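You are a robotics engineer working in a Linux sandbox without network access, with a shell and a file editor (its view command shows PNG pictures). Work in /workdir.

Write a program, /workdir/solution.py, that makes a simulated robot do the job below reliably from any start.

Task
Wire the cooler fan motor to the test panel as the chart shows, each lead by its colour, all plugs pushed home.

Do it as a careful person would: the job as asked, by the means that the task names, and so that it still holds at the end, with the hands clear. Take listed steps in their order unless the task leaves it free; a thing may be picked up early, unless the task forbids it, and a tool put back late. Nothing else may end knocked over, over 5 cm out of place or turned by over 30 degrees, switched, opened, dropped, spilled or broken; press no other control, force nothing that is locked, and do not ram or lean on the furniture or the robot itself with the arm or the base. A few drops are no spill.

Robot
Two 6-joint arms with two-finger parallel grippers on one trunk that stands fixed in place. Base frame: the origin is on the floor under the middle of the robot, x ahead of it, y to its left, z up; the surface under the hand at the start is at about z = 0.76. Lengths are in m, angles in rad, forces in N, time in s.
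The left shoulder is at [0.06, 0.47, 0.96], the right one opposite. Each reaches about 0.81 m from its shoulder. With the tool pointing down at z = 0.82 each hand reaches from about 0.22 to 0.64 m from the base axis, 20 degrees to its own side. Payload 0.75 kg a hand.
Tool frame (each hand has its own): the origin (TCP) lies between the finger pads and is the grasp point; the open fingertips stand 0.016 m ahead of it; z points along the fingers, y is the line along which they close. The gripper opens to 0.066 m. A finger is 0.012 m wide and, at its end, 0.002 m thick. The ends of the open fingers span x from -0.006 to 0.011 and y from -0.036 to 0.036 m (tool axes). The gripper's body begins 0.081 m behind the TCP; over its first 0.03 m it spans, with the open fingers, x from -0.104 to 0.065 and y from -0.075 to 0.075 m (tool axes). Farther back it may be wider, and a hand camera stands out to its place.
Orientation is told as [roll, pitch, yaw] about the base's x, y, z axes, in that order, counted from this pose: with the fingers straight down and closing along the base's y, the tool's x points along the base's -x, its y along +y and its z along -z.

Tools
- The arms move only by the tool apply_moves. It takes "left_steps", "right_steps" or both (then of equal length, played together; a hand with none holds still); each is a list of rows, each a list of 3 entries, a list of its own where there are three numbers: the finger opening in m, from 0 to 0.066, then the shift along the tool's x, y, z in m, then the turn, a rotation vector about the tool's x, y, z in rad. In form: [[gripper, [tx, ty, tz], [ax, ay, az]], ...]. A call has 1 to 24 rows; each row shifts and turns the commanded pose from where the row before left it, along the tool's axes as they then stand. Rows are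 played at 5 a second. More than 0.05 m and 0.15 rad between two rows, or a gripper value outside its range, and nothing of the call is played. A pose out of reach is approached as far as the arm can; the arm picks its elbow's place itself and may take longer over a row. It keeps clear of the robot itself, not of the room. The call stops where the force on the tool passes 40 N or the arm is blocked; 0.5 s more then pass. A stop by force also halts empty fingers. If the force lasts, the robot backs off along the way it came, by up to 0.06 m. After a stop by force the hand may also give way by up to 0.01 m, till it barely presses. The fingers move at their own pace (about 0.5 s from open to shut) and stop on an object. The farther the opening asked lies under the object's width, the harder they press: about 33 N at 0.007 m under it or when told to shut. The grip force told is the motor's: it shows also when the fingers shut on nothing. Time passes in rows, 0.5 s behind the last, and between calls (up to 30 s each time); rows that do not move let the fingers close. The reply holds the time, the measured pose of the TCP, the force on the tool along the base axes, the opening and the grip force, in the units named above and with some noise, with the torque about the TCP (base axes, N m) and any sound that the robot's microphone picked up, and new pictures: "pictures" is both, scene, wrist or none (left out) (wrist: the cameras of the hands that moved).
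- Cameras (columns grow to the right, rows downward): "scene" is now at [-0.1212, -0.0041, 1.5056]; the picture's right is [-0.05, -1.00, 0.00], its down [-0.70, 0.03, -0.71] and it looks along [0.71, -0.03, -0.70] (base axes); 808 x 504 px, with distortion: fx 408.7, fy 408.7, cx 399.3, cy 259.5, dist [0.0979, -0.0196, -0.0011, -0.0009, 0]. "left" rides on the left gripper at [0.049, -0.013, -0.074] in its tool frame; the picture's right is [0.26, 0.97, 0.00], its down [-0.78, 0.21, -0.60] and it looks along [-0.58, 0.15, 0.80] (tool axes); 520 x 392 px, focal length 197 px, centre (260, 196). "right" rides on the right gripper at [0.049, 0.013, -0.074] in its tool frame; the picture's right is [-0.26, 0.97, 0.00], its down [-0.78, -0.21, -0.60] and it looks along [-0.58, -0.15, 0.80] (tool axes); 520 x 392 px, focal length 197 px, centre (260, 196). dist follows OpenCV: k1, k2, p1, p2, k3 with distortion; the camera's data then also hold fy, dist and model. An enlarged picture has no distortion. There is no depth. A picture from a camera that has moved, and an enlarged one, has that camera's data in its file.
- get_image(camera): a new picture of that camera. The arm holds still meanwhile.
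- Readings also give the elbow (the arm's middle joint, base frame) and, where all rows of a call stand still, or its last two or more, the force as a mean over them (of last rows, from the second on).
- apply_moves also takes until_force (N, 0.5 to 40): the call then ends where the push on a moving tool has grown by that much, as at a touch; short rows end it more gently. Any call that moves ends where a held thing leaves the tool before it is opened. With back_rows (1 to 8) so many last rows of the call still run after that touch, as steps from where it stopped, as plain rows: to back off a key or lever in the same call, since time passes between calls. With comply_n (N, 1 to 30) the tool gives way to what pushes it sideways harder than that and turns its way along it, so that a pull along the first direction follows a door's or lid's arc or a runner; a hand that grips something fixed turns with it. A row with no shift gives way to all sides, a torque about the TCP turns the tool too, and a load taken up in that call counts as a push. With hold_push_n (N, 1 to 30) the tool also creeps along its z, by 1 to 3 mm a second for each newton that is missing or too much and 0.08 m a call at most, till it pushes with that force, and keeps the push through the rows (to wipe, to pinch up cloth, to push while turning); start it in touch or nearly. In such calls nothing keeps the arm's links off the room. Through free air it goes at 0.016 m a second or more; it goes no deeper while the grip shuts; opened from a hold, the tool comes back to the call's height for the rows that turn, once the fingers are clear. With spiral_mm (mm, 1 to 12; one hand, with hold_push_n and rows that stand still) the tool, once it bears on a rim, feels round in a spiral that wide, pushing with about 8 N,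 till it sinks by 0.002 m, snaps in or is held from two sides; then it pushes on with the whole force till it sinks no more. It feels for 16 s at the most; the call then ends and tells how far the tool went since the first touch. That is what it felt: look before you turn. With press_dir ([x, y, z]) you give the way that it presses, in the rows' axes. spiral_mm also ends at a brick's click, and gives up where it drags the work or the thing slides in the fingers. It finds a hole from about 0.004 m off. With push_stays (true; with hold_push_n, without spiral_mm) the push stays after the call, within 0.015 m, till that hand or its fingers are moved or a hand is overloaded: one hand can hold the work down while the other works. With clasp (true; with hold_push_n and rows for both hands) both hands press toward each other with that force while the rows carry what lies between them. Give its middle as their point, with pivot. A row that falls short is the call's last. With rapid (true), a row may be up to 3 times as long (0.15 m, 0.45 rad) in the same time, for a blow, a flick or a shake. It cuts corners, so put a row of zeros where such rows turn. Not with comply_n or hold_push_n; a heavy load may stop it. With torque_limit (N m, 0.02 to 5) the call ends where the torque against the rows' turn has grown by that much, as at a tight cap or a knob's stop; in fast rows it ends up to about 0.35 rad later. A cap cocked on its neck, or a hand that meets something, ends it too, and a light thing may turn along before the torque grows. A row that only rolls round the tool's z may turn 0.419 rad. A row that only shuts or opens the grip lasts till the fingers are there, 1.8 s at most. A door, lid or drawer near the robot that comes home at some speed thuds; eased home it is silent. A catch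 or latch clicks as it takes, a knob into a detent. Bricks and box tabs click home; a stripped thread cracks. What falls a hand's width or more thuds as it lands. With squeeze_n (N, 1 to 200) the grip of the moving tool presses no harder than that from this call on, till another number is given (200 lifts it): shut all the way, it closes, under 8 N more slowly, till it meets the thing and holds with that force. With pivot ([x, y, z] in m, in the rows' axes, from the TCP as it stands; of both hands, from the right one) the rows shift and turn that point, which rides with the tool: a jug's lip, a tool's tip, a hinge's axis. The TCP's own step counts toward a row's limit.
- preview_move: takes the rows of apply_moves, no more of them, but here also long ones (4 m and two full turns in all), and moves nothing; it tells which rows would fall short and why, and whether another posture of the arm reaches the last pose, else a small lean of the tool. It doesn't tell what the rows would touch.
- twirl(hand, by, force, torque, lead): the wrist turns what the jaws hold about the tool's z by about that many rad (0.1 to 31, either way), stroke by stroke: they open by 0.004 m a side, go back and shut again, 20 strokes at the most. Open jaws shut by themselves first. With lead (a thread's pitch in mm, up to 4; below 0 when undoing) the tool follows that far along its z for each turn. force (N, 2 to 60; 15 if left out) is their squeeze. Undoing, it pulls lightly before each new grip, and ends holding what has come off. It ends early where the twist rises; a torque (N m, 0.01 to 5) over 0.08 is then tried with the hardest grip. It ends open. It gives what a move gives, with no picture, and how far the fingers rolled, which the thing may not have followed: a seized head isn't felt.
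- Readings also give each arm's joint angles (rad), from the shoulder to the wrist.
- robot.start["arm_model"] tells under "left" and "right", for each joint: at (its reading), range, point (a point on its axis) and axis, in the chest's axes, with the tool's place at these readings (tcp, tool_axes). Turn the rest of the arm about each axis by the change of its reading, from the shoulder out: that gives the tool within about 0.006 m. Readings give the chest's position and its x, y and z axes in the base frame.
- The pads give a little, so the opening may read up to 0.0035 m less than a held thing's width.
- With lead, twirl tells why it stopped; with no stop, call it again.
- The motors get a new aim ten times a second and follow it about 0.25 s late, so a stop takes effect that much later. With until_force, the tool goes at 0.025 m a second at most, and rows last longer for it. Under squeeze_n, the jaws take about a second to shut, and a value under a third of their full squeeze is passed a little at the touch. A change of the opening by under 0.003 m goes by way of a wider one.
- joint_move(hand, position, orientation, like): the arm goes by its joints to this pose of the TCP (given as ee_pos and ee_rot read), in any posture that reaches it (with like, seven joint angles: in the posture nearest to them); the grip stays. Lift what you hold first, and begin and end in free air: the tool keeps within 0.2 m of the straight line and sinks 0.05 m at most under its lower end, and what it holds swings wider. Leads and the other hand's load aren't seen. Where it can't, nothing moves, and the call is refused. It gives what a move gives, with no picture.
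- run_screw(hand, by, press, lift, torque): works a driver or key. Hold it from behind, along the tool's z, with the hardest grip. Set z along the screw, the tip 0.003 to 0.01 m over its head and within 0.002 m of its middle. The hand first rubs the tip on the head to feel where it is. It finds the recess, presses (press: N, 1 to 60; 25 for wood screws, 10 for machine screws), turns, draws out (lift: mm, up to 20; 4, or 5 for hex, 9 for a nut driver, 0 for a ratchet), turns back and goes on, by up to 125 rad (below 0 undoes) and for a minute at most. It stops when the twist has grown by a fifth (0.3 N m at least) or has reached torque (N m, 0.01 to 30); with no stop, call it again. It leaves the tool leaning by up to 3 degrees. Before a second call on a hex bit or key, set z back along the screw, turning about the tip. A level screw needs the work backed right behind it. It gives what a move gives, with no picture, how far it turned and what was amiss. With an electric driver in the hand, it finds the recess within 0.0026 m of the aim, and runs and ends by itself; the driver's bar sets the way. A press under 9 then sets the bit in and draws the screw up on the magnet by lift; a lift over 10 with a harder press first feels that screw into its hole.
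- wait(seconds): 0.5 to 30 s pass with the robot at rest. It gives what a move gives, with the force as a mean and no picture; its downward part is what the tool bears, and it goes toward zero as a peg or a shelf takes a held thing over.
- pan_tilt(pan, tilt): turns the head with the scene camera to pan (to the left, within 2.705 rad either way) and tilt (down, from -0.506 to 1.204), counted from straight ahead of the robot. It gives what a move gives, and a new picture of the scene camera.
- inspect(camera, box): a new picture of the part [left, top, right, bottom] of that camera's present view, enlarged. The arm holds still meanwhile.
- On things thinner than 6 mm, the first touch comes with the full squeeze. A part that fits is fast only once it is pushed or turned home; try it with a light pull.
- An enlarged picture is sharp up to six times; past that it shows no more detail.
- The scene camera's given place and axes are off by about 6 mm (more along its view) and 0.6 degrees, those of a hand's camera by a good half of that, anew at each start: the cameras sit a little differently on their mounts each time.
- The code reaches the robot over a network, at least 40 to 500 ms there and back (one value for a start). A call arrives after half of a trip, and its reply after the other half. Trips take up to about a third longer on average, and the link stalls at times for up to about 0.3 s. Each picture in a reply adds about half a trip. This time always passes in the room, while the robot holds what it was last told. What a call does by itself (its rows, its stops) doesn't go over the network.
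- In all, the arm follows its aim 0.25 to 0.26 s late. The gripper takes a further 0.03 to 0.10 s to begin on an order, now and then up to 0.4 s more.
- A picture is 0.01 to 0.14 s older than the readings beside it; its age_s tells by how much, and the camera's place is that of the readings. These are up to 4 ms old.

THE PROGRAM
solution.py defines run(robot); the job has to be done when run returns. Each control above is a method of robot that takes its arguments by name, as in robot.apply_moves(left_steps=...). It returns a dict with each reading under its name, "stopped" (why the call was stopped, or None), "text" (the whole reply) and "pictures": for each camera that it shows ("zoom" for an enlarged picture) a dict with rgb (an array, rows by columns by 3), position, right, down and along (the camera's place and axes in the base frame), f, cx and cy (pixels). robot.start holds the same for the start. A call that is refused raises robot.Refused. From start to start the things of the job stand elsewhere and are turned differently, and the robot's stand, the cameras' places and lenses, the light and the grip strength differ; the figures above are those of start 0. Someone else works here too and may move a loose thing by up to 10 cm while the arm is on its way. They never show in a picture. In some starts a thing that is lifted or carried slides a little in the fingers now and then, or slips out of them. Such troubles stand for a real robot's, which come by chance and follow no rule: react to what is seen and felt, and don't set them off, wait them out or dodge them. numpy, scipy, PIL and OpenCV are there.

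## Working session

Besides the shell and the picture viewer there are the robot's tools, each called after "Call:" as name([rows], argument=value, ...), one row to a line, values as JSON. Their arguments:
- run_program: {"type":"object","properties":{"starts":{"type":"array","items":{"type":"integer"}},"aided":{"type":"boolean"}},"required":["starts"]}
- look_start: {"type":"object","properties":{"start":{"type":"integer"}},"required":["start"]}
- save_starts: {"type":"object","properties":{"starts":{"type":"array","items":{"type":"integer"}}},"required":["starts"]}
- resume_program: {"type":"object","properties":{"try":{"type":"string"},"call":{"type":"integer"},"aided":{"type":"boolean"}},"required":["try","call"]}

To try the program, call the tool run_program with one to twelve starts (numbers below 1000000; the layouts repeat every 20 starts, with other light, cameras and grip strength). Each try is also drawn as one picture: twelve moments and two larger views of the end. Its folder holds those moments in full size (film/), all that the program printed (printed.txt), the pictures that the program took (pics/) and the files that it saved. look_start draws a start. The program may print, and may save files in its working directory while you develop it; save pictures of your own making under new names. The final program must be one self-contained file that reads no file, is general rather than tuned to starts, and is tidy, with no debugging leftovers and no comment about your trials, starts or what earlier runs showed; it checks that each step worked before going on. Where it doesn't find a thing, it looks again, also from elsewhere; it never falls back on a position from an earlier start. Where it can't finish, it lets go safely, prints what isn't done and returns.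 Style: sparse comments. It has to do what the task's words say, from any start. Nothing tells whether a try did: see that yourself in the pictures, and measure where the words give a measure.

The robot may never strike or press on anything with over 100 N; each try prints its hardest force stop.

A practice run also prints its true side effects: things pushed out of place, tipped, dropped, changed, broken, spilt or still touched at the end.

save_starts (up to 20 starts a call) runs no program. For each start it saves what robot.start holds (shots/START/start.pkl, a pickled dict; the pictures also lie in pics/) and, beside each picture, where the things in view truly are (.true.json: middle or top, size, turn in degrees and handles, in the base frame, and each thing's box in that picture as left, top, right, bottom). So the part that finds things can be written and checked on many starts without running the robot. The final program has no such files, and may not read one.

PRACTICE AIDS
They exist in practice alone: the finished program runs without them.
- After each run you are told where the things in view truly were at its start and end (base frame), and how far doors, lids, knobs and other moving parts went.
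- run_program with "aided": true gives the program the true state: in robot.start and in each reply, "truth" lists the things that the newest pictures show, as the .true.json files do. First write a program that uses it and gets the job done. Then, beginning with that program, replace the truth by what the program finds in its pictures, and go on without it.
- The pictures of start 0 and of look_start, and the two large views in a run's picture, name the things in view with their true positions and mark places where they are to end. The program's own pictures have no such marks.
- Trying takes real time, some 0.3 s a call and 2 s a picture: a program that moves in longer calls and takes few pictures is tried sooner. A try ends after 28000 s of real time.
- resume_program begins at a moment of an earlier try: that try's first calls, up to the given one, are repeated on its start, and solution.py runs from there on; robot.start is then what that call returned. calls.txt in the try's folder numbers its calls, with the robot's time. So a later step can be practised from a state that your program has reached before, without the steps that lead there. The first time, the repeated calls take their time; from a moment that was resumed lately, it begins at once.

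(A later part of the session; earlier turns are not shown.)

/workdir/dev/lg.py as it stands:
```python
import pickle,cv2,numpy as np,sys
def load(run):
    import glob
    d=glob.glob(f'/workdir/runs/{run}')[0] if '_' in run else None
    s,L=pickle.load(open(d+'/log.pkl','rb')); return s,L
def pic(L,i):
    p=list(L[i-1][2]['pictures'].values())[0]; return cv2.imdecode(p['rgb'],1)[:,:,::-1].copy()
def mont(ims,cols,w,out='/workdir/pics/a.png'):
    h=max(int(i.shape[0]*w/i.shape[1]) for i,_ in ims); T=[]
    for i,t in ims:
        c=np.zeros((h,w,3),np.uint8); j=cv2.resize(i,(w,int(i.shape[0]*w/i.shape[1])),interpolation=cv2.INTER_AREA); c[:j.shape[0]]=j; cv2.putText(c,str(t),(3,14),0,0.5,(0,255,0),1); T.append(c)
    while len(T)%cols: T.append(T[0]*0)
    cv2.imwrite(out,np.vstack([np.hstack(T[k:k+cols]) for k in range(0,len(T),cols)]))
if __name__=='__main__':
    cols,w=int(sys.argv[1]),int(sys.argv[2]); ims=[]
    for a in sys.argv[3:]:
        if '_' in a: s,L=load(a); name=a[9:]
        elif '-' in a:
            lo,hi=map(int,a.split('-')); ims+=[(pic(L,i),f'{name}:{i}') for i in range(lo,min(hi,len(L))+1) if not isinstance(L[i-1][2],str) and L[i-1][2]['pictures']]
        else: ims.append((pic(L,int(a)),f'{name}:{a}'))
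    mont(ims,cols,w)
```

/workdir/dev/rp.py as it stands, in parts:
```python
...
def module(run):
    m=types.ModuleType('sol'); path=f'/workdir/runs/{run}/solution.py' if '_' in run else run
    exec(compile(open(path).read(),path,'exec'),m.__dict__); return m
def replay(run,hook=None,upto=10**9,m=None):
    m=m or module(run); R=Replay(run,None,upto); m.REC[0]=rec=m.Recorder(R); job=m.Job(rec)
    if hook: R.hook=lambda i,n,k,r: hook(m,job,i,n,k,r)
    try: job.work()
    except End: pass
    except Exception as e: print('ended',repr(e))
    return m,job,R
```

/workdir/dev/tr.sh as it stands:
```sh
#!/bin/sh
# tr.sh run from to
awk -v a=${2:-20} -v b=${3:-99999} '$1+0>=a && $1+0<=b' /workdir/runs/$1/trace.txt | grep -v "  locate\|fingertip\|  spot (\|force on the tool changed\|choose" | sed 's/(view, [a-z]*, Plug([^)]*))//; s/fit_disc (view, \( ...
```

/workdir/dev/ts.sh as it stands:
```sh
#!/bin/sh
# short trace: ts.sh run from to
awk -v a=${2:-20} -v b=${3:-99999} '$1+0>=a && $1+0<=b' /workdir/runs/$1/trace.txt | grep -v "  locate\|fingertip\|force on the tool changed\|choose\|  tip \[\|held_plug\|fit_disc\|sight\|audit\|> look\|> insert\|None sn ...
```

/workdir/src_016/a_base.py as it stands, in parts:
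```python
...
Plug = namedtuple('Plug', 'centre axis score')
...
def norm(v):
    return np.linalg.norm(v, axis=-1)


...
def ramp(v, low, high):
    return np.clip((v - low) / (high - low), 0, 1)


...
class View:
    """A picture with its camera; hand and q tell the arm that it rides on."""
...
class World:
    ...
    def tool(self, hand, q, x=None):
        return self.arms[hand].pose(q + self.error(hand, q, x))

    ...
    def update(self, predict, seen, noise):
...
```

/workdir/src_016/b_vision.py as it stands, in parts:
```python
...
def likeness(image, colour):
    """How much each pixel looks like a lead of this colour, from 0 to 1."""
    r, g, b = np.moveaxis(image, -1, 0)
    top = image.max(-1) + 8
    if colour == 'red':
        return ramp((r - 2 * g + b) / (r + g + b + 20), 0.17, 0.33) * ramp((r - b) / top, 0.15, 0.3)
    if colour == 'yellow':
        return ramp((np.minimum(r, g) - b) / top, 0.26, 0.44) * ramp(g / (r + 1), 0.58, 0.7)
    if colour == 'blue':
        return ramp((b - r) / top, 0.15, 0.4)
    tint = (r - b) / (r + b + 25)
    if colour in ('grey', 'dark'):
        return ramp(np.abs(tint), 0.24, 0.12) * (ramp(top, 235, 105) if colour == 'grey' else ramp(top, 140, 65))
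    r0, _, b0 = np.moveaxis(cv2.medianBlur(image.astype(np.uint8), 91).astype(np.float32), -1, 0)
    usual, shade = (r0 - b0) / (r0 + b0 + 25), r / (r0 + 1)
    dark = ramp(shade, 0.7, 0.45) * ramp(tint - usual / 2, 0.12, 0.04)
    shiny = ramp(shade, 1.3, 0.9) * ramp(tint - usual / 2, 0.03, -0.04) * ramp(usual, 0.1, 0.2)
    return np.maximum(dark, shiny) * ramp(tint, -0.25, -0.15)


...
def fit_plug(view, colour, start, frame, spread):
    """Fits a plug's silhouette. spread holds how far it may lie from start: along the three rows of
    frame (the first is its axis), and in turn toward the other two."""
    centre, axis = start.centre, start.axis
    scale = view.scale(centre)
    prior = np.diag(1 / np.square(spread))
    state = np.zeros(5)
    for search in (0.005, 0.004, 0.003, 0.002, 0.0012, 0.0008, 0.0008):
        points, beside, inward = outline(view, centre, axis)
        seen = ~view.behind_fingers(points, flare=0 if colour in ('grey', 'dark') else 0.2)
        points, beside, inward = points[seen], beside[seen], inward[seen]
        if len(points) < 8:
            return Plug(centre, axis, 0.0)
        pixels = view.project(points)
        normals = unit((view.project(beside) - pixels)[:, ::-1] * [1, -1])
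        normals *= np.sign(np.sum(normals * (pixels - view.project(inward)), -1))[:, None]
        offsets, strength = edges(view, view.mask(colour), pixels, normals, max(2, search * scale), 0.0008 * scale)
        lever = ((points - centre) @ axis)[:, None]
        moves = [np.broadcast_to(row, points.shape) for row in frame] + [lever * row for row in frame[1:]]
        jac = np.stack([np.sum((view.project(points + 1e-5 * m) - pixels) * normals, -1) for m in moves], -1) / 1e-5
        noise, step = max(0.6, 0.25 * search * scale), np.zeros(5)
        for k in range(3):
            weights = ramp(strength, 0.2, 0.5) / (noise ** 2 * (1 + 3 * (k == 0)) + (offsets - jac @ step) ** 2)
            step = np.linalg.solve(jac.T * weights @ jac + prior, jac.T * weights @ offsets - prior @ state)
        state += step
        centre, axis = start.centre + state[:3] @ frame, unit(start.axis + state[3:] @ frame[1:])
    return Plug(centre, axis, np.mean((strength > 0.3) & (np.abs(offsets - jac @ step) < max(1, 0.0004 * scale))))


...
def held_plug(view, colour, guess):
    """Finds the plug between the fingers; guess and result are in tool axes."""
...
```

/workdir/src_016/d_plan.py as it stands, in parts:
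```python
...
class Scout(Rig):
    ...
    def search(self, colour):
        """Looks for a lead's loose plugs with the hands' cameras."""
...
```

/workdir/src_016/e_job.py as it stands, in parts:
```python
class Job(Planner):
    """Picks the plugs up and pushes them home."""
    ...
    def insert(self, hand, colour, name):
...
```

```bash
cd /workdir; cat dev/ds2.py dev/g5.py; W=125 dev/tr.sh 016_start56 84 108 | head -50
```

```text
import sys; sys.path.insert(0,'/workdir/dev')
from rp import *
import numpy as np
run=sys.argv[1]; m=module(run); out=[]; last={}
def hook(m,job,i,n,k,r): last.update(i=i,r=r)
def pack(v): return dict(v.__dict__,image=v.image.astype(np.uint8),masks={})
_z=m.Job.zoom
def zoom(s,*a): last['v']=v=_z(s,*a); return v
m.Job.zoom=zoom
_s=m.Job.spot
def spot(s,hand,colour,plug,reach):
    res=None
    try: res=_s(s,hand,colour,plug,reach); return res
    finally: out.append(('spot',run,last['i'],colour,pack(last['v']),tuple(plug),res and tuple(res),[t for t in last['r'].get('truth',[]) if t['name']==colour+' banana plug']))
m.Job.spot=spot
_h=m.held_plug
def held(v,colour,guess):
    res=_h(v,colour,guess); out.append(('held',run,last['i'],colour,pack(v),tuple(guess),tuple(res),[t for t in last['r'].get('truth',[]) if t['name']==colour+' banana plug'])); return res
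m.held_plug=held
replay(run,hook,m=m)
pickle.dump(out,open(f'/workdir/dev/ds_{run}.pkl','wb')); print(run,len(out))
import sys,pickle,glob,time; import numpy as np
src=''.join(open('src/'+f).read() for f in ('a_base.py','b_vision.py'))
variants={
 'base':[],
 'w0.1':[("0.2 * (0.016 - z)","0.1 * (0.016 - z)")],
 'w0':[("0.2 * (0.016 - z)","0.0 * (0.016 - z)")],
 'all':[("""        points, beside, inward = points[seen], beside[seen], inward[seen]
""","""        use = seen | (colour in ('grey', 'dark'))
        points, beside, inward, seen = points[use], beside[use], inward[use], seen[use]
"""),("return Plug(centre, axis, np.mean((strength > 0.3) & (np.abs(offsets - jac @ step) < max(1, 0.0004 * scale))))",
"good = (strength > 0.3) & (np.abs(offsets - jac @ step) < max(1, 0.0004 * scale))\n    return Plug(centre, axis, good.sum() / max(8, (good | seen).sum()))")],
}
for name in sys.argv[2:]:
    s=src
    for part in name.split('+'):
        for a,b in variants[part]: assert a in s,a; s=s.replace(a,b)
    G={}; exec(s,G); globals().update({k:v for k,v in G.items() if not k.startswith('__')})
    def unpack(d):
        v=View.__new__(View); v.__dict__=dict(d,image=d['image'].astype(np.float32),masks={}); return v
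    E=[];o=[]
    for f in sorted(glob.glob('dev/ds_01*.pkl')):
        for kind,run,i,colour,v,guess,res,T in pickle.load(open(f,'rb')):
            if kind!='held' or colour not in sys.argv[1] or not T: continue
            v=unpack(v); guess=Plug(*guess)
            if guess.score in (0,) or (guess.score==1 and '014' in f and guess.centre[1]==0): held=guess; o.append('|')
            t=min(T,key=lambda t:norm(np.array(t['centre'])-v.tool[0]))
            if norm(np.array(t['centre'])-v.tool[0])>0.03: continue
            fit=held_plug(v,colour,held)
            if fit.score>max(0.5,min(held.score-0.15,0.7)): held=fit
            e=np.degrees(-np.arcsin((v.tool[1]@held.axis)[2]))-(90-t['tilt']); E.append(e); o.append('%.0f'%e)
    E=np.array(E); print(name,len(E),'mean %.1f med|e| %.1f >2.5: %d >4: %d'%(E.mean(),np.median(abs(E)),(abs(E)>2.5).sum(),(abs(E)>4).sum()),' '.join(o) if sys.argv[1]=='black' else '')
 85 PEEK waiting tcp (283,-191,89) yaw 4 tilt 37 (326,114,42|90|76)
 86 sight (view, 1) -> {L,2.5 uF,4 uF,N}
 88 held_plug -> Plug([-3.8 -0. 15.8],[-0.86 -0.02 0.52],0.75)
 88 disc [0.3444 -0.1894 0.802 ] 0.0080) -> ([0.3444 -0.1886 0.8019], 0.4500)
 90 held_plug -> Plug([-3.7 -0.2 15.8],[-0.85 -0.03 0.53],0.87)
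 90 disc [0.3443 -0.1894 0.802 ] 0.0040) -> ([0.3443 -0.1891 0.802 ], 0.5000)
 92 tip [-4.3 1.2 0.4] F [-1.4 -1. 3.7] [97]
 93 tip [-2.5 -0.3 0.4] F [-2.3 -2.1 1.5] [97]
 94 tip [-0.2 -1.4 0.6] F [-2.4 -1.9 1.1] [97]
 95 tip [2.4 -0.6 0.3] F [-3.1 -4.4 2.7] [97]
 96 tip [4.6 -0.1 0.7] F [-2.9 -4.3 3. ] [97]
 97 tip [5.2 1.3 -0.1] F [-5.6 -4.1 3.4] [97]
 98 tip [5.5 1.8 -0.6] F [-8.5 -3.2 2.9] [97]
 99 tip [5.6 1.8 -0.7] F [-11.8 -5.6 3.6] [97]
 100 tip [5.7 2.3 -1.1] F [-14.4 -3.1 4.6] [97]
 101 tip [5.8 2.2 -1.4] F [-17.8 -4.5 4.9] [97]
 102 tip [5.9 2. -1.6] F [-21.3 -5.5 3.2] [98]
 103 tip [6.1 1.9 -2.1] F [-23. -2.9 4.2] [98]
 104 tip [5.6 2.5 -2.2] F [-2.5 2.8 0.9] [99]
 104 > regrip (right, OUT)
 106 regrip SETBACK the fingers did not close on the yellow plug alone
 106 push SETBACK the fingers did not close on the yellow plug alone
 106 insert SETBACK the fingers did not close on the yellow plug alone
 106 > recover ()
 108 > look ()
```

```bash
cd /workdir; W=120 dev/ts.sh 016_start45 | head -90
```

```text
 23 > pick (yellow, 1.1 left t21 s12 [399.5 274.1 765.8],[-0.6 -0.8 0. ],1.00) RUN))
 28 td -> 0.0002
 31 > hang (left, yellow, RUN, 0)
 39 PEEK touch tcp (377,-21,510) yaw -38 tilt 90 (367,-13,25|12|147)
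 42 PEEK laid tcp (364,367,99) yaw 41 tilt 54 (361,12,6|90|-160)
 64 push (left, RUN, 0.0000, 0.0003) -> True
 70 > pick (yellow, 1.8 left t31 s0 [356.9 12.3 765.8],[0.37 -0.93 -0. ],1.00) OUT))
 75 td -> -0.0009
 101 > regrip (left, OUT)
 110 ! stopped in row 1 (left hand): the arm was blocked; the commanded pose is now the measured one None 
 111 push (left, OUT, -0.6981, 0.0003) -> False
 115 > lay (left, yellow)
 118 td -> 0.0019
 124 > pick (yellow, 0.4 right t26 s0 [307.9 -53.6 765.8],[0.43 -0.9 -0. ],0.99) OUT))
 129 td -> -0.0000
 142 push (right, OUT, 0.0000, 0.0003) -> False
 160 > regrip (right, OUT)
 162 regrip SETBACK the fingers did not close on the yellow plug alone
 162 push SETBACK the fingers did not close on the yellow plug alone
 168 > unplug (RUN)
 184 ! None pop 
 185 pull (left, RUN) -> True
 187 > hang (left, yellow, RUN, 0.0300)
 195 PEEK touch tcp (360,0,512) yaw -22 tilt 92 (350,-4,23|30|149)
 198 PEEK laid tcp (365,389,101) yaw 41 tilt 57 (296,57,6|90|-167)
 220 push (left, RUN, 0.0000, 0.0003) -> True
 226 > pick (yellow, 4.3 left t36 s-36 [298.1 58.2 765.8],[0.36 -0.93 -0. ],1.00) OUT))
 232 td -> -0.0015
 258 ! stopped in row 2 (left hand): the arm was blocked; the commanded pose is now the measured one None 
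 259 > regrip (left, OUT)
 261 regrip SETBACK the fingers did not close on the yellow plug alone
 261 push SETBACK the fingers did not close on the yellow plug alone
 267 > pick (yellow, 1.5 right t31 s24 [409.8 -81.7 765.8],[0.61 -0.79 -0.01],1.00) OUT))
 273 STRAYS 4 blocking 0 t>=14 h 38-42
 275 td -> -0.0013
 283 > lay (right, yellow)
 286 td -> -0.0009
 292 > unplug (RUN)
 308 ! None pop 
 309 pull (left, RUN) -> True
 311 > hang (left, yellow, RUN, -0.0200)
 319 PEEK touch tcp (383,10,512) yaw -23 tilt 92 (374,9,24|25|156)
 322 PEEK laid tcp (364,399,98) yaw 41 tilt 57 (369,28,6|90|-160)
 343 push (left, RUN, 0.0000, 0.0003) -> True
 349 > pick (blue, 0.6 left t21 s0 [489.2 376.4 765.8],[0.57 -0.82 -0. ],0.99) START))
 354 td -> -0.0005
 357 > hang (left, blue, START, 0)
 365 PEEK touch tcp (380,-67,430) yaw -23 tilt 90 (378,-68,26|10|161)
 368 PEEK laid tcp (382,242,101) yaw 41 tilt 54 (370,-46,6|90|-164)
 390 push (left, START, 0.0000, 0.0003) -> True
 396 > pick (blue, 0.9 right t26 s12 [370.4 -47.1 765.8],[0.26 -0.96 -0. ],0.99) 2.5 uF))
 401 td -> -0.0005
 426 push (right, 2.5 uF, 0.0000, 0.0003) -> True
 432 > pick (black, 1.4 right t26 s0 [483. -333. 765.9],[0.47 0.88 -0. ],0.89) N))
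 437 td -> -0.0026
 440 > hang (right, black, N, 0)
 448 PEEK touch tcp (375,152,366) yaw 81 tilt 102 (371,166,49|13|71)
 453 PEEK laid tcp (372,-89,94) yaw -28 tilt 67 (345,187,10|71|-56)
 475 > regrip (right, N)
 482 push (right, N, 0.1745, 0.0003) -> True
 488 > pick (black, 3.5 left t36 s0 [359.2 177.3 765.8],[0.84 0.54 -0.01],0.96) COM))
 492 STRAYS 116 blocking 3 t>=4 h 2-44
 498 td -> 0.0006
 520 > regrip (left, COM)
 531 push (left, COM, 0.0000, 0.0003) -> True
 537 > pick (red, 0.7 right t26 s0 [347.9 -235.3 765.8],[0.17 0.98 0. ],0.97) IN))
 542 td -> -0.0015
 567 push (right, IN, 0.0000, 0.0003) -> True
 573 > pick (red, 0.3 right t26 s0 [400.3 -224.8 765.8],[0.9 -0.44 -0. ],1.00) L))
 578 td -> -0.0019
 602 push (right, L, -0.1745, 0.0003) -> True
 608 > pick (yellow, 5.8 left t36 s0 [363.6 31.2 765.8],[0.25 -0.97 -0. ],0.93) OUT))
 614 td -> 0.0237
 620 > pick (yellow, 5.7 left t36 s0 [363.1 31.5 765.8],[0.26 -0.97 -0. ],0.95) OUT))
 626 td -> 0.0228
 632 > unplug (RUN)
 649 ! None pop 
 650 pull (left, RUN) -> True
 652 > hang (left, yellow, RUN, 0)
 660 PEEK touch tcp (369,66,514) yaw -9 tilt 93 (360,72,24|22|172)
 663 PEEK laid tcp (358,456,99) yaw 41 tilt 57 (355,83,10|71|-175)
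 684 push (left, RUN, 0.0000, 0.0003) -> True
 690 > pick (yellow, 6.0 left t26 s-24 [355.5 81.7 765.8],[0.15 -0.99 -0. ],0.98) OUT))
 697 td -> -0.0004
 721 ! stopped in row 2 (left hand): the arm was blocked; the commanded pose is now the measured one None 
 722 > regrip (left, OUT)
 724 regrip SETBACK the fingers did not close on the yellow plug alone
 724 push SETBACK the fingers did not close on the yellow plug alone
 730 > unplug (RUN)
 746 ! None pop 
```

```bash
cd /workdir; python3 - <<'EOF'
import glob,re
for d in sorted(glob.glob('runs/016_*')):
    L=open(d+'/trace.txt').read().split('\n')
    for i,l in enumerate(L):
        if '> regrip' in l:
            j=i-1; rows=[]
            while 'tip [' in L[j] or '!' in L[j]:
                m=re.search(r'tip \[\s*(\S+)\s+(\S+)\s+(\S+?)\s*\] F \[\s*(\S+).*\] \[(\d*)',L[j])
                if m: rows.append(m)
                j-=1
            rows=rows[::-1][:-1]
            print(d[14:],l.split()[0],l.split('(')[1][:-1],'DROP' if 'SETBACK' in L[i+1] else 'ok  ',rows[0][5],' '.join('%.0f:%.0f'%(float(m[1]),-float(m[4])) for m in rows[2:]))
EOF
cat > dev/ds2.py <<'EOF'
import sys; sys.path.insert(0,'/workdir/dev')
from rp import *
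import numpy as np
def pack(v): return dict(v.__dict__,image=v.image.astype(np.uint8),masks={})
run=sys.argv[1]; m=module(run); out=[]; last={}
def hook(m,job,i,n,k,r): last.update(i=i,r=r)
_z=m.Job.zoom
def zoom(s,*a): last['v']=v=_z(s,*a); return v
m.Job.zoom=zoom
_s=m.Job.spot
def spot(s,hand,colour,plug,reach):
    res=None
    try: res=_s(s,hand,colour,plug,reach); return res
    finally: out.append(('spot',run,last['i'],colour,pack(last['v']),tuple(plug),res and tuple(res[1]),[t for t in last['r'].get('truth',[]) if t['name']==colour+' banana plug']))
m.Job.spot=spot
_h=m.held_plug
def held(v,colour,guess):
    res=_h(v,colour,guess); out.append(('held',run,last['i'],colour,pack(v),tuple(guess),tuple(res),[t for t in last['r'].get('truth',[]) if t['name']==colour+' banana plug'])); return res
m.held_plug=held
replay(run,hook,m=m,upto=int(sys.argv[2]) if len(sys.argv)>2 else 10**9)
pickle.dump(out,open(f'/workdir/dev/ds_{run}.pkl','wb')); print(run,len(out))
EOF
export OMP_NUM_THREADS=1 OPENBLAS_NUM_THREADS=1; time (for s in 45:270 56:220 42:130 41:105 43:105 46:105 50:105 55:105; do echo 016_start${s%:*} ${s#*:}; done | xargs -P2 -L1 python3 dev/ds2.py 2>&1 | grep 016_)
```

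```text
41 276 right, N ok   88 1:4 3:3 5:4 5:8 5:10 6:12 6:15 13:11 13:13 15:13
43 142 left, START ok   94 -0:4 2:4 2:5 4:7 5:9 8:8 8:10 8:10 10:14 10:16 11:18
43 237 right, N ok   91 -1:0 1:1 1:1 2:5 3:4 3:7 3:6 3:6 3:4 6:8 7:6 9:8 9:10 11:11 11:13
44 271 left, COM ok   89 -1:7 1:9 4:8 5:11 6:12 8:12 10:14 11:15 12:16 12:16 15:18
45 101 left, OUT ok   93 -1:3 2:4 4:3 6:3 6:4 7:5 7:7 10:6 11:8 14:9 15:11
45 160 right, OUT DROP 103 1:6 3:5 6:6 9:5 9:8 9:10 9:14 9:16 10:18
45 259 left, OUT DROP 97 0:3 3:3 6:4 7:4 7:6 7:5 7:8 8:10 8:10 7:1
45 475 right, N ok   89 -0:6 2:9 4:9 4:12 7:12 9:13 11:14 11:16 12:13 13:19 15:20
45 520 left, COM ok   94 2:3 4:4 6:4 9:4 10:6 12:8 12:7 15:8
45 722 left, OUT DROP 95 1:3 4:5 6:4 7:5 7:9 7:10 8:11 8:10 8:10 8:-1
46 272 left, COM ok   87 -1:4 2:4 4:4 6:5 6:6 8:8 10:8 11:10 12:14 12:14 12:16 13:17 14:22
49 252 right, N ok   86 2:3 4:3 5:4 5:6 5:10 5:10 5:14 5:16 5:19 13:15 13:18
50 287 left, COM ok   86 -1:4 2:4 4:5 5:5 6:6 7:8 10:9 10:10 11:10 12:12 12:15 13:19
55 147 left, START ok   90 0:5 3:4 4:6 5:6 6:8 9:8 10:11 11:13 12:15 14:13
55 235 right, N ok   89 -1:2 3:3 3:4 4:6 7:7 10:7 10:7 12:10 12:13 15:12
56 104 right, OUT DROP 97 -0:2 2:3 5:3 5:6 6:8 6:12 6:14 6:18 6:21 6:23
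56 145 right, OUT DROP 96 0:4 3:3 4:3 8:4 11:4 13:4 13:6 13:10 13:12 14:16 14:16
56 202 left, RUN ok   96 -1:3 1:4 2:5 3:7 4:9 7:9 7:13 7:15 8:15 8:20
56 256 right, OUT DROP 103 -4:3 -2:3 -0:2 2:3 4:6 4:7 4:11 4:14 5:15 5:18 5:21 5:20 5:25 5:26 7:24
56 296 right, OUT DROP 98 -3:3 -0:3 2:2 4:2 6:2 9:3 12:3 13:2 13:8 14:11 14:14 14:16 14:18
56 355 left, RUN ok   96 -1:3 1:3 2:3 3:6 4:6 6:9 8:6 8:12 9:14 10:17
56 449 right, 2.5 uF ok   90 2:3 3:4 3:5 6:6 8:7 9:7 11:8 12:11 12:13 15:12
56 514 right, N DROP 99 0:3 4:4 5:3 8:6 8:6 8:9 8:12 8:13 8:17 8:18
56 633 right, COM ok   89 -0:0 6:-0 6:2 6:5 7:7 10:7 11:8 13:10 14:10 14:12 16:16
56 715 right, L ok   91 -1:4 1:4 3:5 5:8 8:8 8:11 9:12 10:15 10:16 11:19
56 815 right, OUT DROP 93 -1:3 1:3 4:2 6:3 8:4 11:3 14:3 16:4
016_start56 21
016_start45 28
016_start42 14
016_start41 10
016_start43 12
016_start46 10
016_start50 10
016_start55 10
real	1m40.692s
user	3m9.262s
sys	0m6.498s
```

```bash
cd /workdir; cat > dev/g6.py <<'EOF'
import sys,pickle,glob,time; import numpy as np
src=''.join(open('src/'+f).read() for f in ('a_base.py','b_vision.py'))
old="return ramp((np.minimum(r, g) - b) / top, 0.26, 0.44) * ramp(g / (r + 1), 0.58, 0.7)"
variants={
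 'base':[],
 'sat':[(old,"return ramp((np.minimum(r, g) - b) / (g + 8), 0.4, 0.58) * ramp(g / (r + 1), 0.45, 0.58)")],
 'f1':[("('grey', 'dark') else 0.2","('grey', 'dark') else 0.1")],
 'f0':[("('grey', 'dark') else 0.2","('grey', 'dark') else 0.0")],
}
for name in sys.argv[2:]:
    s=src
    for part in name.split('+'):
        for a,b in variants[part]: assert a in s,a; s=s.replace(a,b)
    G={}; exec(s,G); globals().update({k:v for k,v in G.items() if not k.startswith('__')})
    def unpack(d):
        v=View.__new__(View); v.__dict__=dict(d,image=d['image'].astype(np.float32),masks={}); return v
    E=[];o=[];S=[]
    for f in sorted(glob.glob('dev/ds_01[5-9]*.pkl')):
        for kind,run,i,colour,v,guess,res,T in pickle.load(open(f,'rb')):
            if kind!='held' or colour not in sys.argv[1] or not T: continue
            v=unpack(v); guess=Plug(*guess)
            if guess.score==0: held=guess; o.append('|'+run[-2:]+':')
            t=min(T,key=lambda t:norm(np.array(t['centre'])-v.tool[0]))
            if norm(np.array(t['centre'])-v.tool[0])>0.03: continue
            fit=held_plug(v,colour,held)
            if fit.score>max(0.5,min(held.score-0.15,0.7)): held=fit
            e=np.degrees(-np.arcsin((v.tool[1]@held.axis)[2]))-(90-t['tilt']); E.append(e); S.append(fit.score); o.append('%.0f'%e)
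    E=np.array(E); print(name,len(E),'score %.2f mean %.1f med|e| %.1f >2.5: %d >4: %d'%(np.mean(S),E.mean(),np.median(abs(E)),(abs(E)>2.5).sum(),(abs(E)>4).sum()),' '.join(o))
EOF
export OMP_NUM_THREADS=1 OPENBLAS_NUM_THREADS=1; time (for v in base sat sat+f1 sat+f0; do echo yellow $v; done | xargs -P2 -L1 python3 dev/g6.py)
```

```text
sat 109 score 0.96 mean 1.2 med|e| 0.9 >2.5: 17 >4: 7 |21: -0 3 2 |21: 0 0 0 |22: -1 7 6 3 2 |22: 0 0 -0 |26: -2 -0 0 |26: 31 |26: -0 0 1 |29: -1 -1 -1 |29: -1 -1 -0 |33: 0 1 0 1 1 |33: 3 3 3 |36: 1 1 1 |36: 1 1 -0 |41: 0 1 1 |41: -1 -1 0 |42: 1 8 6 4 3 |42: 0 0 1 |43: 0 1 2 |43: 1 1 0 |45: 1 3 2 |45: -0 -0 -1 -10 |45: 1 1 1 1 1 |45: 2 2 2 |45: 0 0 -0 |46: 1 4 2 |46: 0 1 1 |50: -1 -0 0 |50: 1 1 0 |55: 0 0 0 |55: 1 0 1 |56: 1 2 2 |56: 1 |56: 1 2 |56: 2 1 1 |56: 4 3 2
base 109 score 0.89 mean 2.3 med|e| 1.0 >2.5: 29 >4: 21 |21: -0 2 2 |21: -0 -0 0 |22: 0 8 6 4 2 |22: 0 0 -0 |26: 1 2 1 |26: 32 |26: -0 0 0 |29: -0 -0 -0 |29: -1 -1 -1 |33: 0 1 0 1 1 |33: 2 2 3 |36: 0 1 0 |36: 1 1 -0 |41: 0 1 1 |41: -1 -1 0 |42: 1 8 7 4 3 |42: 1 0 1 |43: 1 1 2 |43: 1 1 1 |45: 1 2 2 |45: 2 4 3 -6 |45: 2 7 14 13 12 |45: 3 3 2 |45: -0 8 6 |46: 1 4 2 |46: 0 2 1 |50: -2 -0 0 |50: 1 1 1 |55: 1 1 0 |55: 1 0 0 |56: 1 0 -0 |56: 1 |56: 6 7 |56: 4 6 6 |56: 7 7 6
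sat+f1 109 score 0.96 mean 1.2 med|e| 0.9 >2.5: 13 >4: 6 |21: -0 3 2 |21: 0 0 1 |22: -1 6 4 2 1 |22: -0 -0 0 |26: 0 1 1 |26: 32 |26: -0 1 1 |29: -0 -0 -0 |29: -1 -0 -0 |33: -0 1 1 2 2 |33: 2 1 1 |36: 1 1 1 |36: 1 1 -0 |41: 0 2 1 |41: -1 -1 0 |42: 1 8 6 3 2 |42: 1 1 1 |43: 0 1 2 |43: 1 1 0 |45: 1 3 3 |45: -0 0 -1 -10 |45: 2 1 1 1 1 |45: 2 2 2 |45: 1 1 -0 |46: 1 4 2 |46: 0 0 0 |50: -2 -1 -0 |50: 1 1 0 |55: 0 1 0 |55: 1 0 1 |56: 1 2 2 |56: 1 |56: 1 2 |56: 1 1 1 |56: 3 3 2
sat+f0 109 score 0.95 mean 1.1 med|e| 0.9 >2.5: 15 >4: 7 |21: 0 3 2 |21: 0 1 1 |22: -1 5 4 2 1 |22: -0 -0 -0 |26: -2 -0 -0 |26: 31 |26: -0 1 1 |29: -1 -0 -0 |29: -1 -0 -1 |33: -0 1 1 2 2 |33: 2 1 1 |36: 1 1 0 |36: 1 1 -0 |41: 0 2 1 |41: -1 -1 1 |42: 1 8 5 3 2 |42: 1 1 2 |43: 0 1 1 |43: 0 1 1 |45: 0 3 2 |45: -1 -0 -1 -11 |45: 2 1 1 1 1 |45: 2 2 2 |45: 1 1 0 |46: 1 3 2 |46: 0 0 -1 |50: -2 -1 -0 |50: 1 1 0 |55: 0 0 -0 |55: 0 -0 0 |56: 1 2 2 |56: 1 |56: 1 2 |56: 7 5 4 |56: 3 3 2
real	0m36.417s
user	0m58.488s
sys	0m3.015s
```

```bash
cd /workdir; python3 - <<'EOF'
s=open('dev/g6.py').read()
s=s.replace(" 'f1':",""" 'free':[("fits = [(fit.score + 0.08, fit) for fit in same]","fits = [(fit.score + 0.08 if colour == 'black' else fit.score - 0.15, fit) for fit in same]")],
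 'mid':[("0.002, 0.02, 0.025])","0.002, 0.02, 0.025 if colour == 'black' else 0.07])")],
 'f1':""")
open('dev/g6.py','w').write(s)
EOF
export OMP_NUM_THREADS=1 OPENBLAS_NUM_THREADS=1; time (for v in sat+f1+free sat+f1+mid; do echo yellow $v; done | xargs -P2 -L1 python3 dev/g6.py;  for v in base f1 f1+free f1+mid; do echo blue,red $v; done | xargs -P2 -L1 python3 dev/g6.py | cut -c1-500)
```

```text
sat+f1+free 109 score 0.96 mean 1.1 med|e| 1.1 >2.5: 14 >4: 6 |21: -0 3 2 |21: 0 1 2 |22: -1 6 4 2 1 |22: -0 -0 0 |26: -3 -1 -1 |26: 32 |26: -1 1 1 |29: -0 -1 -1 |29: -1 -0 -0 |33: -0 1 1 2 2 |33: 2 1 1 |36: 1 1 1 |36: 1 1 -0 |41: 0 2 1 |41: -1 -1 0 |42: 1 8 6 3 2 |42: 1 1 1 |43: 0 1 2 |43: 1 1 0 |45: 1 3 3 |45: -0 0 -1 -10 |45: 2 1 1 1 1 |45: 2 2 2 |45: 1 1 -0 |46: 1 4 2 |46: 0 0 0 |50: -2 -1 -0 |50: 1 1 1 |55: 0 1 0 |55: 1 0 1 |56: 1 2 2 |56: 1 |56: 1 2 |56: 1 1 1 |56: 3 3 2
sat+f1+mid 109 score 0.96 mean 0.7 med|e| 1.0 >2.5: 2 >4: 2 |21: -1 2 1 |21: -1 1 2 |22: -2 0 0 0 -0 |22: 1 1 1 |26: -2 -2 -1 |26: 32 |26: -0 1 2 |29: -2 -2 -0 |29: -1 -0 -0 |33: -1 1 1 2 1 |33: 2 -0 1 |36: 1 1 1 |36: 1 0 -1 |41: -0 2 1 |41: -1 -1 1 |42: -0 2 1 1 1 |42: 0 1 1 |43: 0 2 2 |43: -0 1 0 |45: 0 2 2 |45: -0 0 -1 -10 |45: 0 0 1 1 2 |45: 0 1 1 |45: -1 1 -0 |46: 1 -0 -0 |46: -1 -1 -2 |50: -2 -1 0 |50: 1 1 0 |55: -0 1 1 |55: 1 0 1 |56: 1 2 2 |56: 2 |56: 1 2 |56: 2 1 1 |56: 2 2 2
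f1 66 score 0.94 mean 0.7 med|e| 0.9 >2.5: 3 >4: 1 |21: 1 2 1 |21: -2 -1 0 |21: 1 2 3 |21: -0 0 1 |22: -0 4 1 |22: 1 1 -2 |22: -1 -0 0 |22: 1 1 1 |26: -1 0 1 |26: 3 2 2 |29: -1 -1 -0 |29: 2 2 2 |29: 0 2 1 |29: 1 1 1 |33: -1 0 1 |33: -1 0 1 |33: -0 1 1 |33: 2 1 2 |36: -0 -1 0 |36: -0 -0 0 |36: 1 2 1 |36: 1 -0 0
base 66 score 0.95 mean 0.5 med|e| 0.8 >2.5: 2 >4: 1 |21: 1 2 2 |21: -1 -1 1 |21: 1 1 2 |21: -0 -0 0 |22: 0 4 2 |22: 0 0 0 |22: -0 -1 -0 |22: 1 1 1 |26: -0 0 1 |26: -2 -2 -2 |29: -0 -1 -1 |29: -0 -0 0 |29: 0 2 2 |29: 0 1 1 |33: -1 -0 0 |33: 2 2 3 |33: -1 0 1 |33: 2 1 1 |36: -0 -1 0 |36: -0 -0 -0 |36: 2 2 1 |36: 1 -0 0
f1+free 66 score 0.95 mean 0.6 med|e| 0.8 >2.5: 3 >4: 1 |21: 1 2 1 |21: -2 -0 -0 |21: 1 2 3 |21: -0 0 1 |22: -0 4 1 |22: 1 1 -2 |22: -1 -0 0 |22: 1 1 1 |26: -1 0 1 |26: -2 0 1 |29: -1 -1 -0 |29: 1 0 1 |29: 0 2 1 |29: 1 1 1 |33: -1 0 1 |33: 2 2 3 |33: -0 1 1 |33: 2 1 2 |36: -0 -1 0 |36: -0 -0 0 |36: 1 2 1 |36: 1 -0 0
f1+mid 66 score 0.94 mean 0.6 med|e| 1.0 >2.5: 3 >4: 0 |21: 1 1 1 |21: -3 -1 -0 |21: 1 2 3 |21: -0 0 1 |22: -1 1 -0 |22: 1 1 -2 |22: -1 -0 1 |22: 1 2 1 |26: -1 1 1 |26: 0 1 1 |29: -1 -1 -0 |29: 1 1 1 |29: -0 1 1 |29: 1 1 2 |33: -1 1 1 |33: -1 1 2 |33: -0 1 2 |33: 3 1 2 |36: -1 -0 1 |36: 1 0 0 |36: 1 2 1 |36: 1 1 1
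real	0m39.064s
user	1m9.703s
sys	0m3.415s
```

```bash
cd /workdir; export OMP_NUM_THREADS=1 OPENBLAS_NUM_THREADS=1; (for s in 41:460 42:440 43:430 44:300 45:535 46:300 49:300 50:320 53:310 54:290 55:330 56:640; do echo 016_start${s%:*} ${s#*:}; done | xargs -P2 -L1 python3 dev/ds2.py > /tmp/ds.log 2>&1 &) ; grep -n "blocked\|SHORT\|passed" runs/016_start{41,42,43,45,46,49,50,53,54,55,56}/trace.txt | cut -c1-170; python3 - <<'EOF'
import sys; sys.path.insert(0,'dev')
from lg import *
s,L=load('016_start45')
print(np.round(s['arm_model']['left']['range'],2).tolist())
for i in (108,109,110,256,257,258,720,721):
    n,k,r=L[i-1]; print(i,r['left_joint angles'],r['left_force'],r['left_moment'],np.round(k['left_steps'][0][1],4),np.round(k['left_steps'][0][2],3))
print(L[257][2]['text'][:400])
EOF
```

```text
runs/016_start42/trace.txt:321: 341   ! stopped in row 10 (right hand): the arm was blocked; the commanded pose is now the measured one None 
runs/016_start42/trace.txt:331: 346   ! stopped in row 10 (right hand): the arm was blocked; the commanded pose is now the measured one None 
runs/016_start42/trace.txt:386: 403   ! stopped in row 11 (right hand): the arm was blocked (upper arm on something outside); the commanded pose is no None 
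runs/016_start43/trace.txt:11:  14   ! stopped in row 8 (right hand): the arm was blocked (upper arm on something outside); the commanded pose is now None 
runs/016_start45/trace.txt:99: 110   ! stopped in row 1 (left hand): the arm was blocked; the commanded pose is now the measured one None 
runs/016_start45/trace.txt:238: 258   ! stopped in row 2 (left hand): the arm was blocked; the commanded pose is now the measured one None 
runs/016_start45/trace.txt:673: 721   ! stopped in row 2 (left hand): the arm was blocked; the commanded pose is now the measured one None 
[[-3.05, 3.05], [-1.82, 1.22], [0.0, 0.0], [0.03, 3.11], [-3.05, 3.05], [-1.83, 2.2], [-3.05, 3.05]]
108 [1.101, 0.878, 0.0, 1.29, -1.222, 0.424, 2.485] [-11.9, -4.5, 0.6] [0.16, -0.13, -0.04] [-0.0073  0.0025  0.0024] [-0.005 -0.008 -0.007]
109 [1.098, 0.88, 0.0, 1.29, -1.223, 0.421, 2.487] [-12.3, -5.3, 0.8] [0.06, 0.09, -0.16] [-0.0071  0.0025  0.0023] [-0.005 -0.008 -0.007]
110 [1.098, 0.878, 0.0, 1.293, -1.227, 0.421, 2.489] [-0.8, 4.0, -1.5] [-0.16, 0.16, -0.35] [-0.0017  0.0003  0.0009] [-0.001 -0.001 -0.001]
256 [1.145, 0.895, 0.0, 1.237, -1.134, 0.586, 2.265] [-8.8, -9.3, 2.7] [0.04, -0.07, 0.25] [-0.0064  0.0038  0.0028] [-0.006 -0.007 -0.007]
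257 [1.143, 0.892, 0.0, 1.244, -1.147, 0.576, 2.264] [-8.1, -12.7, 1.7] [0.11, -0.1, 0.12] [-0.0062  0.0036  0.0025] [-0.006 -0.006 -0.006]
258 [1.143, 0.888, 0.0, 1.255, -1.152, 0.576, 2.264] [-2.2, 7.9, 1.8] [-0.16, 0.15, -0.14] [-0.0065  0.0038  0.0026] [-0.007 -0.007 -0.007]
720 [1.131, 0.949, 0.0, 1.04, -0.656, 0.752, 1.71] [-9.5, -8.4, 1.1] [0.11, 0.15, 0.19] [-0.0065  0.0035  0.0025] [-0.006 -0.005 -0.008]
721 [1.133, 0.948, 0.0, 1.049, -0.663, 0.745, 1.714] [1.0, -0.1, 0.3] [0.07, 0.12, 0.11] [-0.0061  0.0034  0.0022] [-0.005 -0.005 -0.007]
clock: 385.6
left_ee_pos: [0.4153, -0.071, 0.8128]
left_ee_rot: [-0.649, -0.639, 0.464]
left_force: [-2.2, 7.9, 1.8]
left_moment: [-0.16, 0.15, -0.14]
left_gripper_width: 0.0097
left_gripper_force: 32.8
left_joint angles: [1.143, 0.888, 0.0, 1.255, -1.152, 0.576, 2.264]
left_elbow: [0.1746, 0.2226, 1.1]
right_ee_pos: [0.2893, -0.4421, 1.1]
right_ee_rot: [0.033, -0.004, 0.038]
right_force: [-0.9, -
```

```bash
cd /workdir; W=130 dev/ts.sh 016_start42 | grep -B3 -A3 "did not\|SETBACK" | head -60; grep -n "SETBACK\|!" runs/016_start43/trace.txt | grep -v "changed\|snap" | cut -c1-150
```

```text
 378 PEEK laid tcp (272,-133,97) yaw 33 tilt 47 (297,-361,6|90|38)
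 400 push (right, IN, 0.0000, 0.0003) -> True
 403 ! stopped in row 11 (right hand): the arm was blocked (upper arm on something outside); the commanded pose is no None 
 403 look SETBACK the right arm did not get through
 407 > pick (red, 0.3 right t26 s0 [293.7 -340.5 765.8],[0.7 -0.72 -0. ],1.00) L))
 412 td -> -0.0013
 436 push (right, L, 0.0000, 0.0003) -> True
11:  14   ! stopped in row 8 (right hand): the arm was blocked (upper arm on something outside); the commanded pose is now None 
12:  14   calibrate SETBACK the right arm did not get through
329: 354   ! None pop 
```

```bash
cd /workdir; python3 - <<'EOF'
import sys; sys.path.insert(0,'dev')
from lg import *
for run,I in (('016_start42',(339,340,341,345,346,402,403)),('016_start43',(12,13,14,15))):
    s,L=load(run)
    for i in I:
        n,k,r=L[i-1]
        if 'right_ee_pos' in r: print(run[9:],i,n,len(k.get('right_steps',[])),r['right_joint angles'],'tcp',r['right_ee_pos'],'elbow',r['right_elbow'],r['right_force'],r['stopped'] and r['stopped'][15:80])
EOF
W=130 dev/ts.sh 016_start42 300 380; grep -l "outside" runs/01[3-6]*/trace.txt
```

```text
42 341 apply_moves 17 [0.75, -0.599, 0.0, 2.204, -0.332, 1.089, 0.682] tcp [0.2942, -0.3304, 1.0602] elbow [-0.0286, -0.5528, 1.2444] [2.0, 1.8, -4.0] 10 (right hand): the arm was blocked; the commanded pose is now t
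42 346 apply_moves 17 [0.738, -0.606, 0.0, 2.18, -0.333, 1.124, 0.682] tcp [0.295, -0.3363, 1.069] elbow [-0.0299, -0.549, 1.2424] [0.8, 1.5, -3.9] 10 (right hand): the arm was blocked; the commanded pose is now t
42 402 apply_moves 4 [1.096, 0.232, 0.0, 2.002, -0.483, 0.799, 1.415] tcp [0.3001, -0.1492, 0.8679] elbow [0.1179, -0.3559, 1.2377] [0.2, 1.1, -5.6] None
42 403 apply_moves 17 [0.848, -0.569, 0.0, 2.1, -0.213, 1.279, 0.707] tcp [0.2577, -0.3071, 1.0724] elbow [-0.015, -0.555, 1.2446] [2.2, -2.5, 0.1] 11 (right hand): the arm was blocked (upper arm on something outs
43 13 apply_moves 0 [0.113, -0.408, 0.0, 1.855, 0.017, 1.712, 0.112] tcp [0.2881, -0.4407, 1.0965] elbow [-0.0037, -0.4738, 1.2595] [-0.5, 2.3, 0.6] None
43 14 apply_moves 14 [0.609, -0.703, 0.0, 2.227, -0.187, 1.306, 0.368] tcp [0.2546, -0.378, 1.0547] elbow [-0.0608, -0.5579, 1.2255] [-1.1, -0.5, -5.1] 8 (right hand): the arm was blocked (upper arm on something outsi
43 15 apply_moves 6 [0.126, -0.407, 0.0, 1.834, 0.009, 1.716, 0.122] tcp [0.2907, -0.4391, 1.1019] elbow [-0.0007, -0.4804, 1.2576] [-5.0, -0.3, -5.1] None
 301 > pick (red, 2.1 right t26 s24 [248.6 -233. 765.8],[0.2 0.98 0. ],0.97) IN))
 306 td -> -0.0014
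 334 push (right, IN, 0.0000, 0.0003) -> True
 340 > pick (red, 2.2 right t26 s-24 [308.9 -211.2 765.8],[0.76 0.65 -0. ],0.96) L))
 341 ! stopped in row 10 (right hand): the arm was blocked; the commanded pose is now the measured one None 
 345 > pick (red, 2.1 right t26 s-24 [308.8 -210.9 765.8],[0.76 0.65 -0. ],0.96) L))
 346 ! stopped in row 10 (right hand): the arm was blocked; the commanded pose is now the measured one None 
 350 > unplug (IN)
 365 ! None pop 
 366 pull (right, IN) -> True
 368 > hang (right, red, IN, 0)
 376 PEEK touch tcp (311,-341,332) yaw -19 tilt 74 (281,-348,25|17|15)
 378 PEEK laid tcp (272,-133,97) yaw 33 tilt 47 (297,-361,6|90|38)
runs/016_start42/trace.txt
runs/016_start43/trace.txt
```

View /workdir/runs/016_start42/film.png

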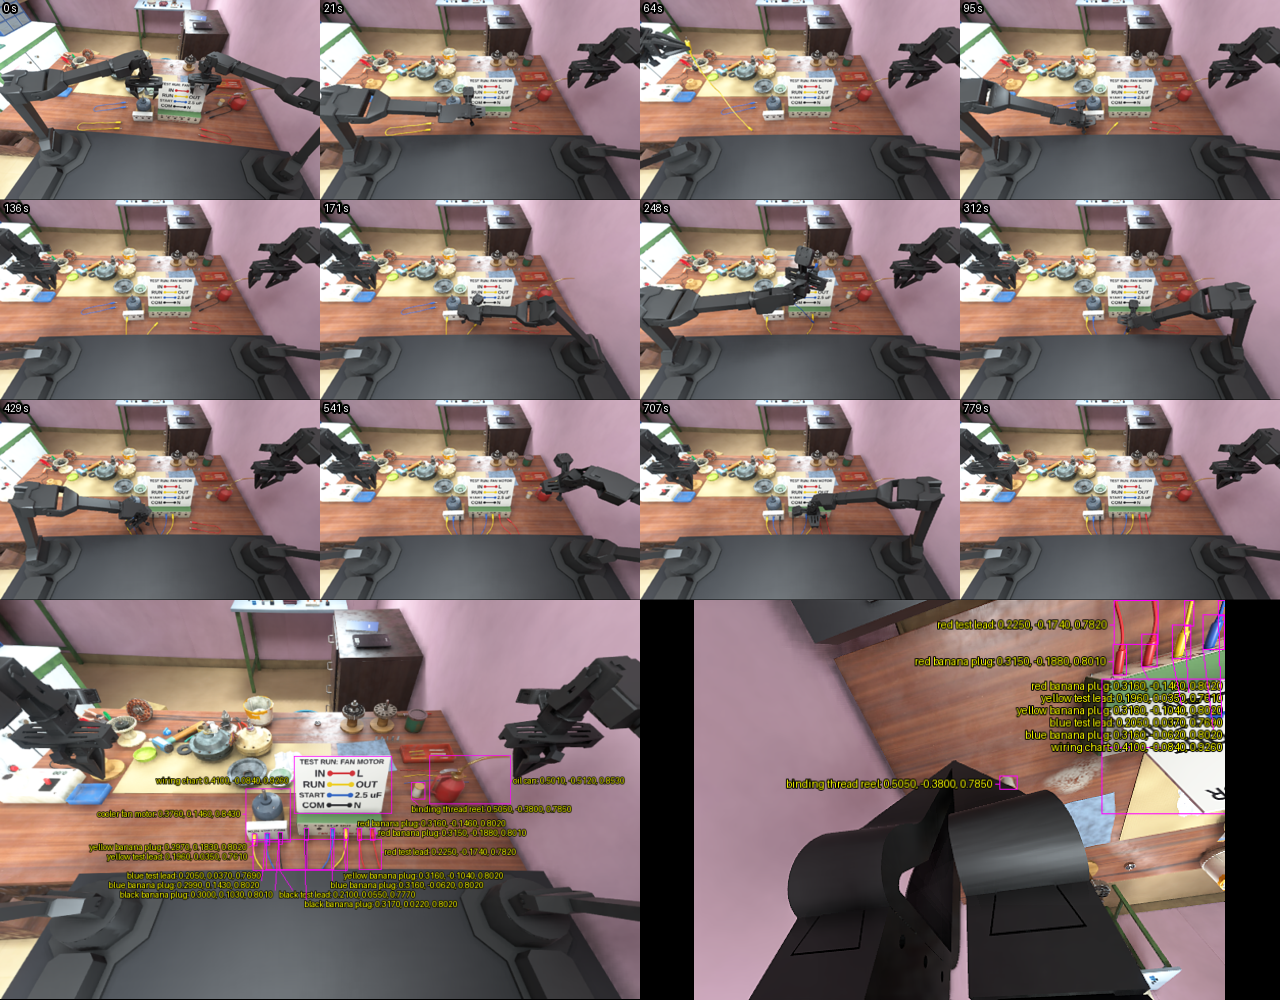

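```bash
cd /workdir; cat > dev/wl.py <<'EOF'
import sys,pickle; sys.path.insert(0,'dev')
from lg import *
ims=[]
for s in range(20):
    S=pickle.load(open(f'shots/{s}/start.pkl','rb')); p=S['pictures']['scene']
    xs,ys=np.arange(1.15,0.1,-0.004),np.arange(0.1,-0.9,-0.004)
    G=np.stack(np.meshgrid(xs,ys,0.76,indexing='ij'),-1)[:,:,0]
    R=np.array([p[k] for k in('right','down','along')]); v=(G-p['position'])@R.T
    K=np.array([[p['f'],0,p['cx']],[0,p.get('fy',p['f']),p['cy']],[0,0,1]])
    uv=cv2.projectPoints(v.reshape(-1,3),np.zeros(3),np.zeros(3),K,np.array(p.get('dist',[0]*5),float))[0].reshape(G.shape[:2]+(2,)).astype(np.float32)
    im=cv2.remap(p['rgb'][:,:,::-1].copy(),uv[...,0],uv[...,1],1)
    for y in(-0.5,-0.6,-0.7): c=int((0.1-y)/0.004); im[::6,c]=(0,255,0)
    ims.append((im,s))
mont(ims,5,300)
EOF
python3 dev/wl.py
```

```text
(no output)
```

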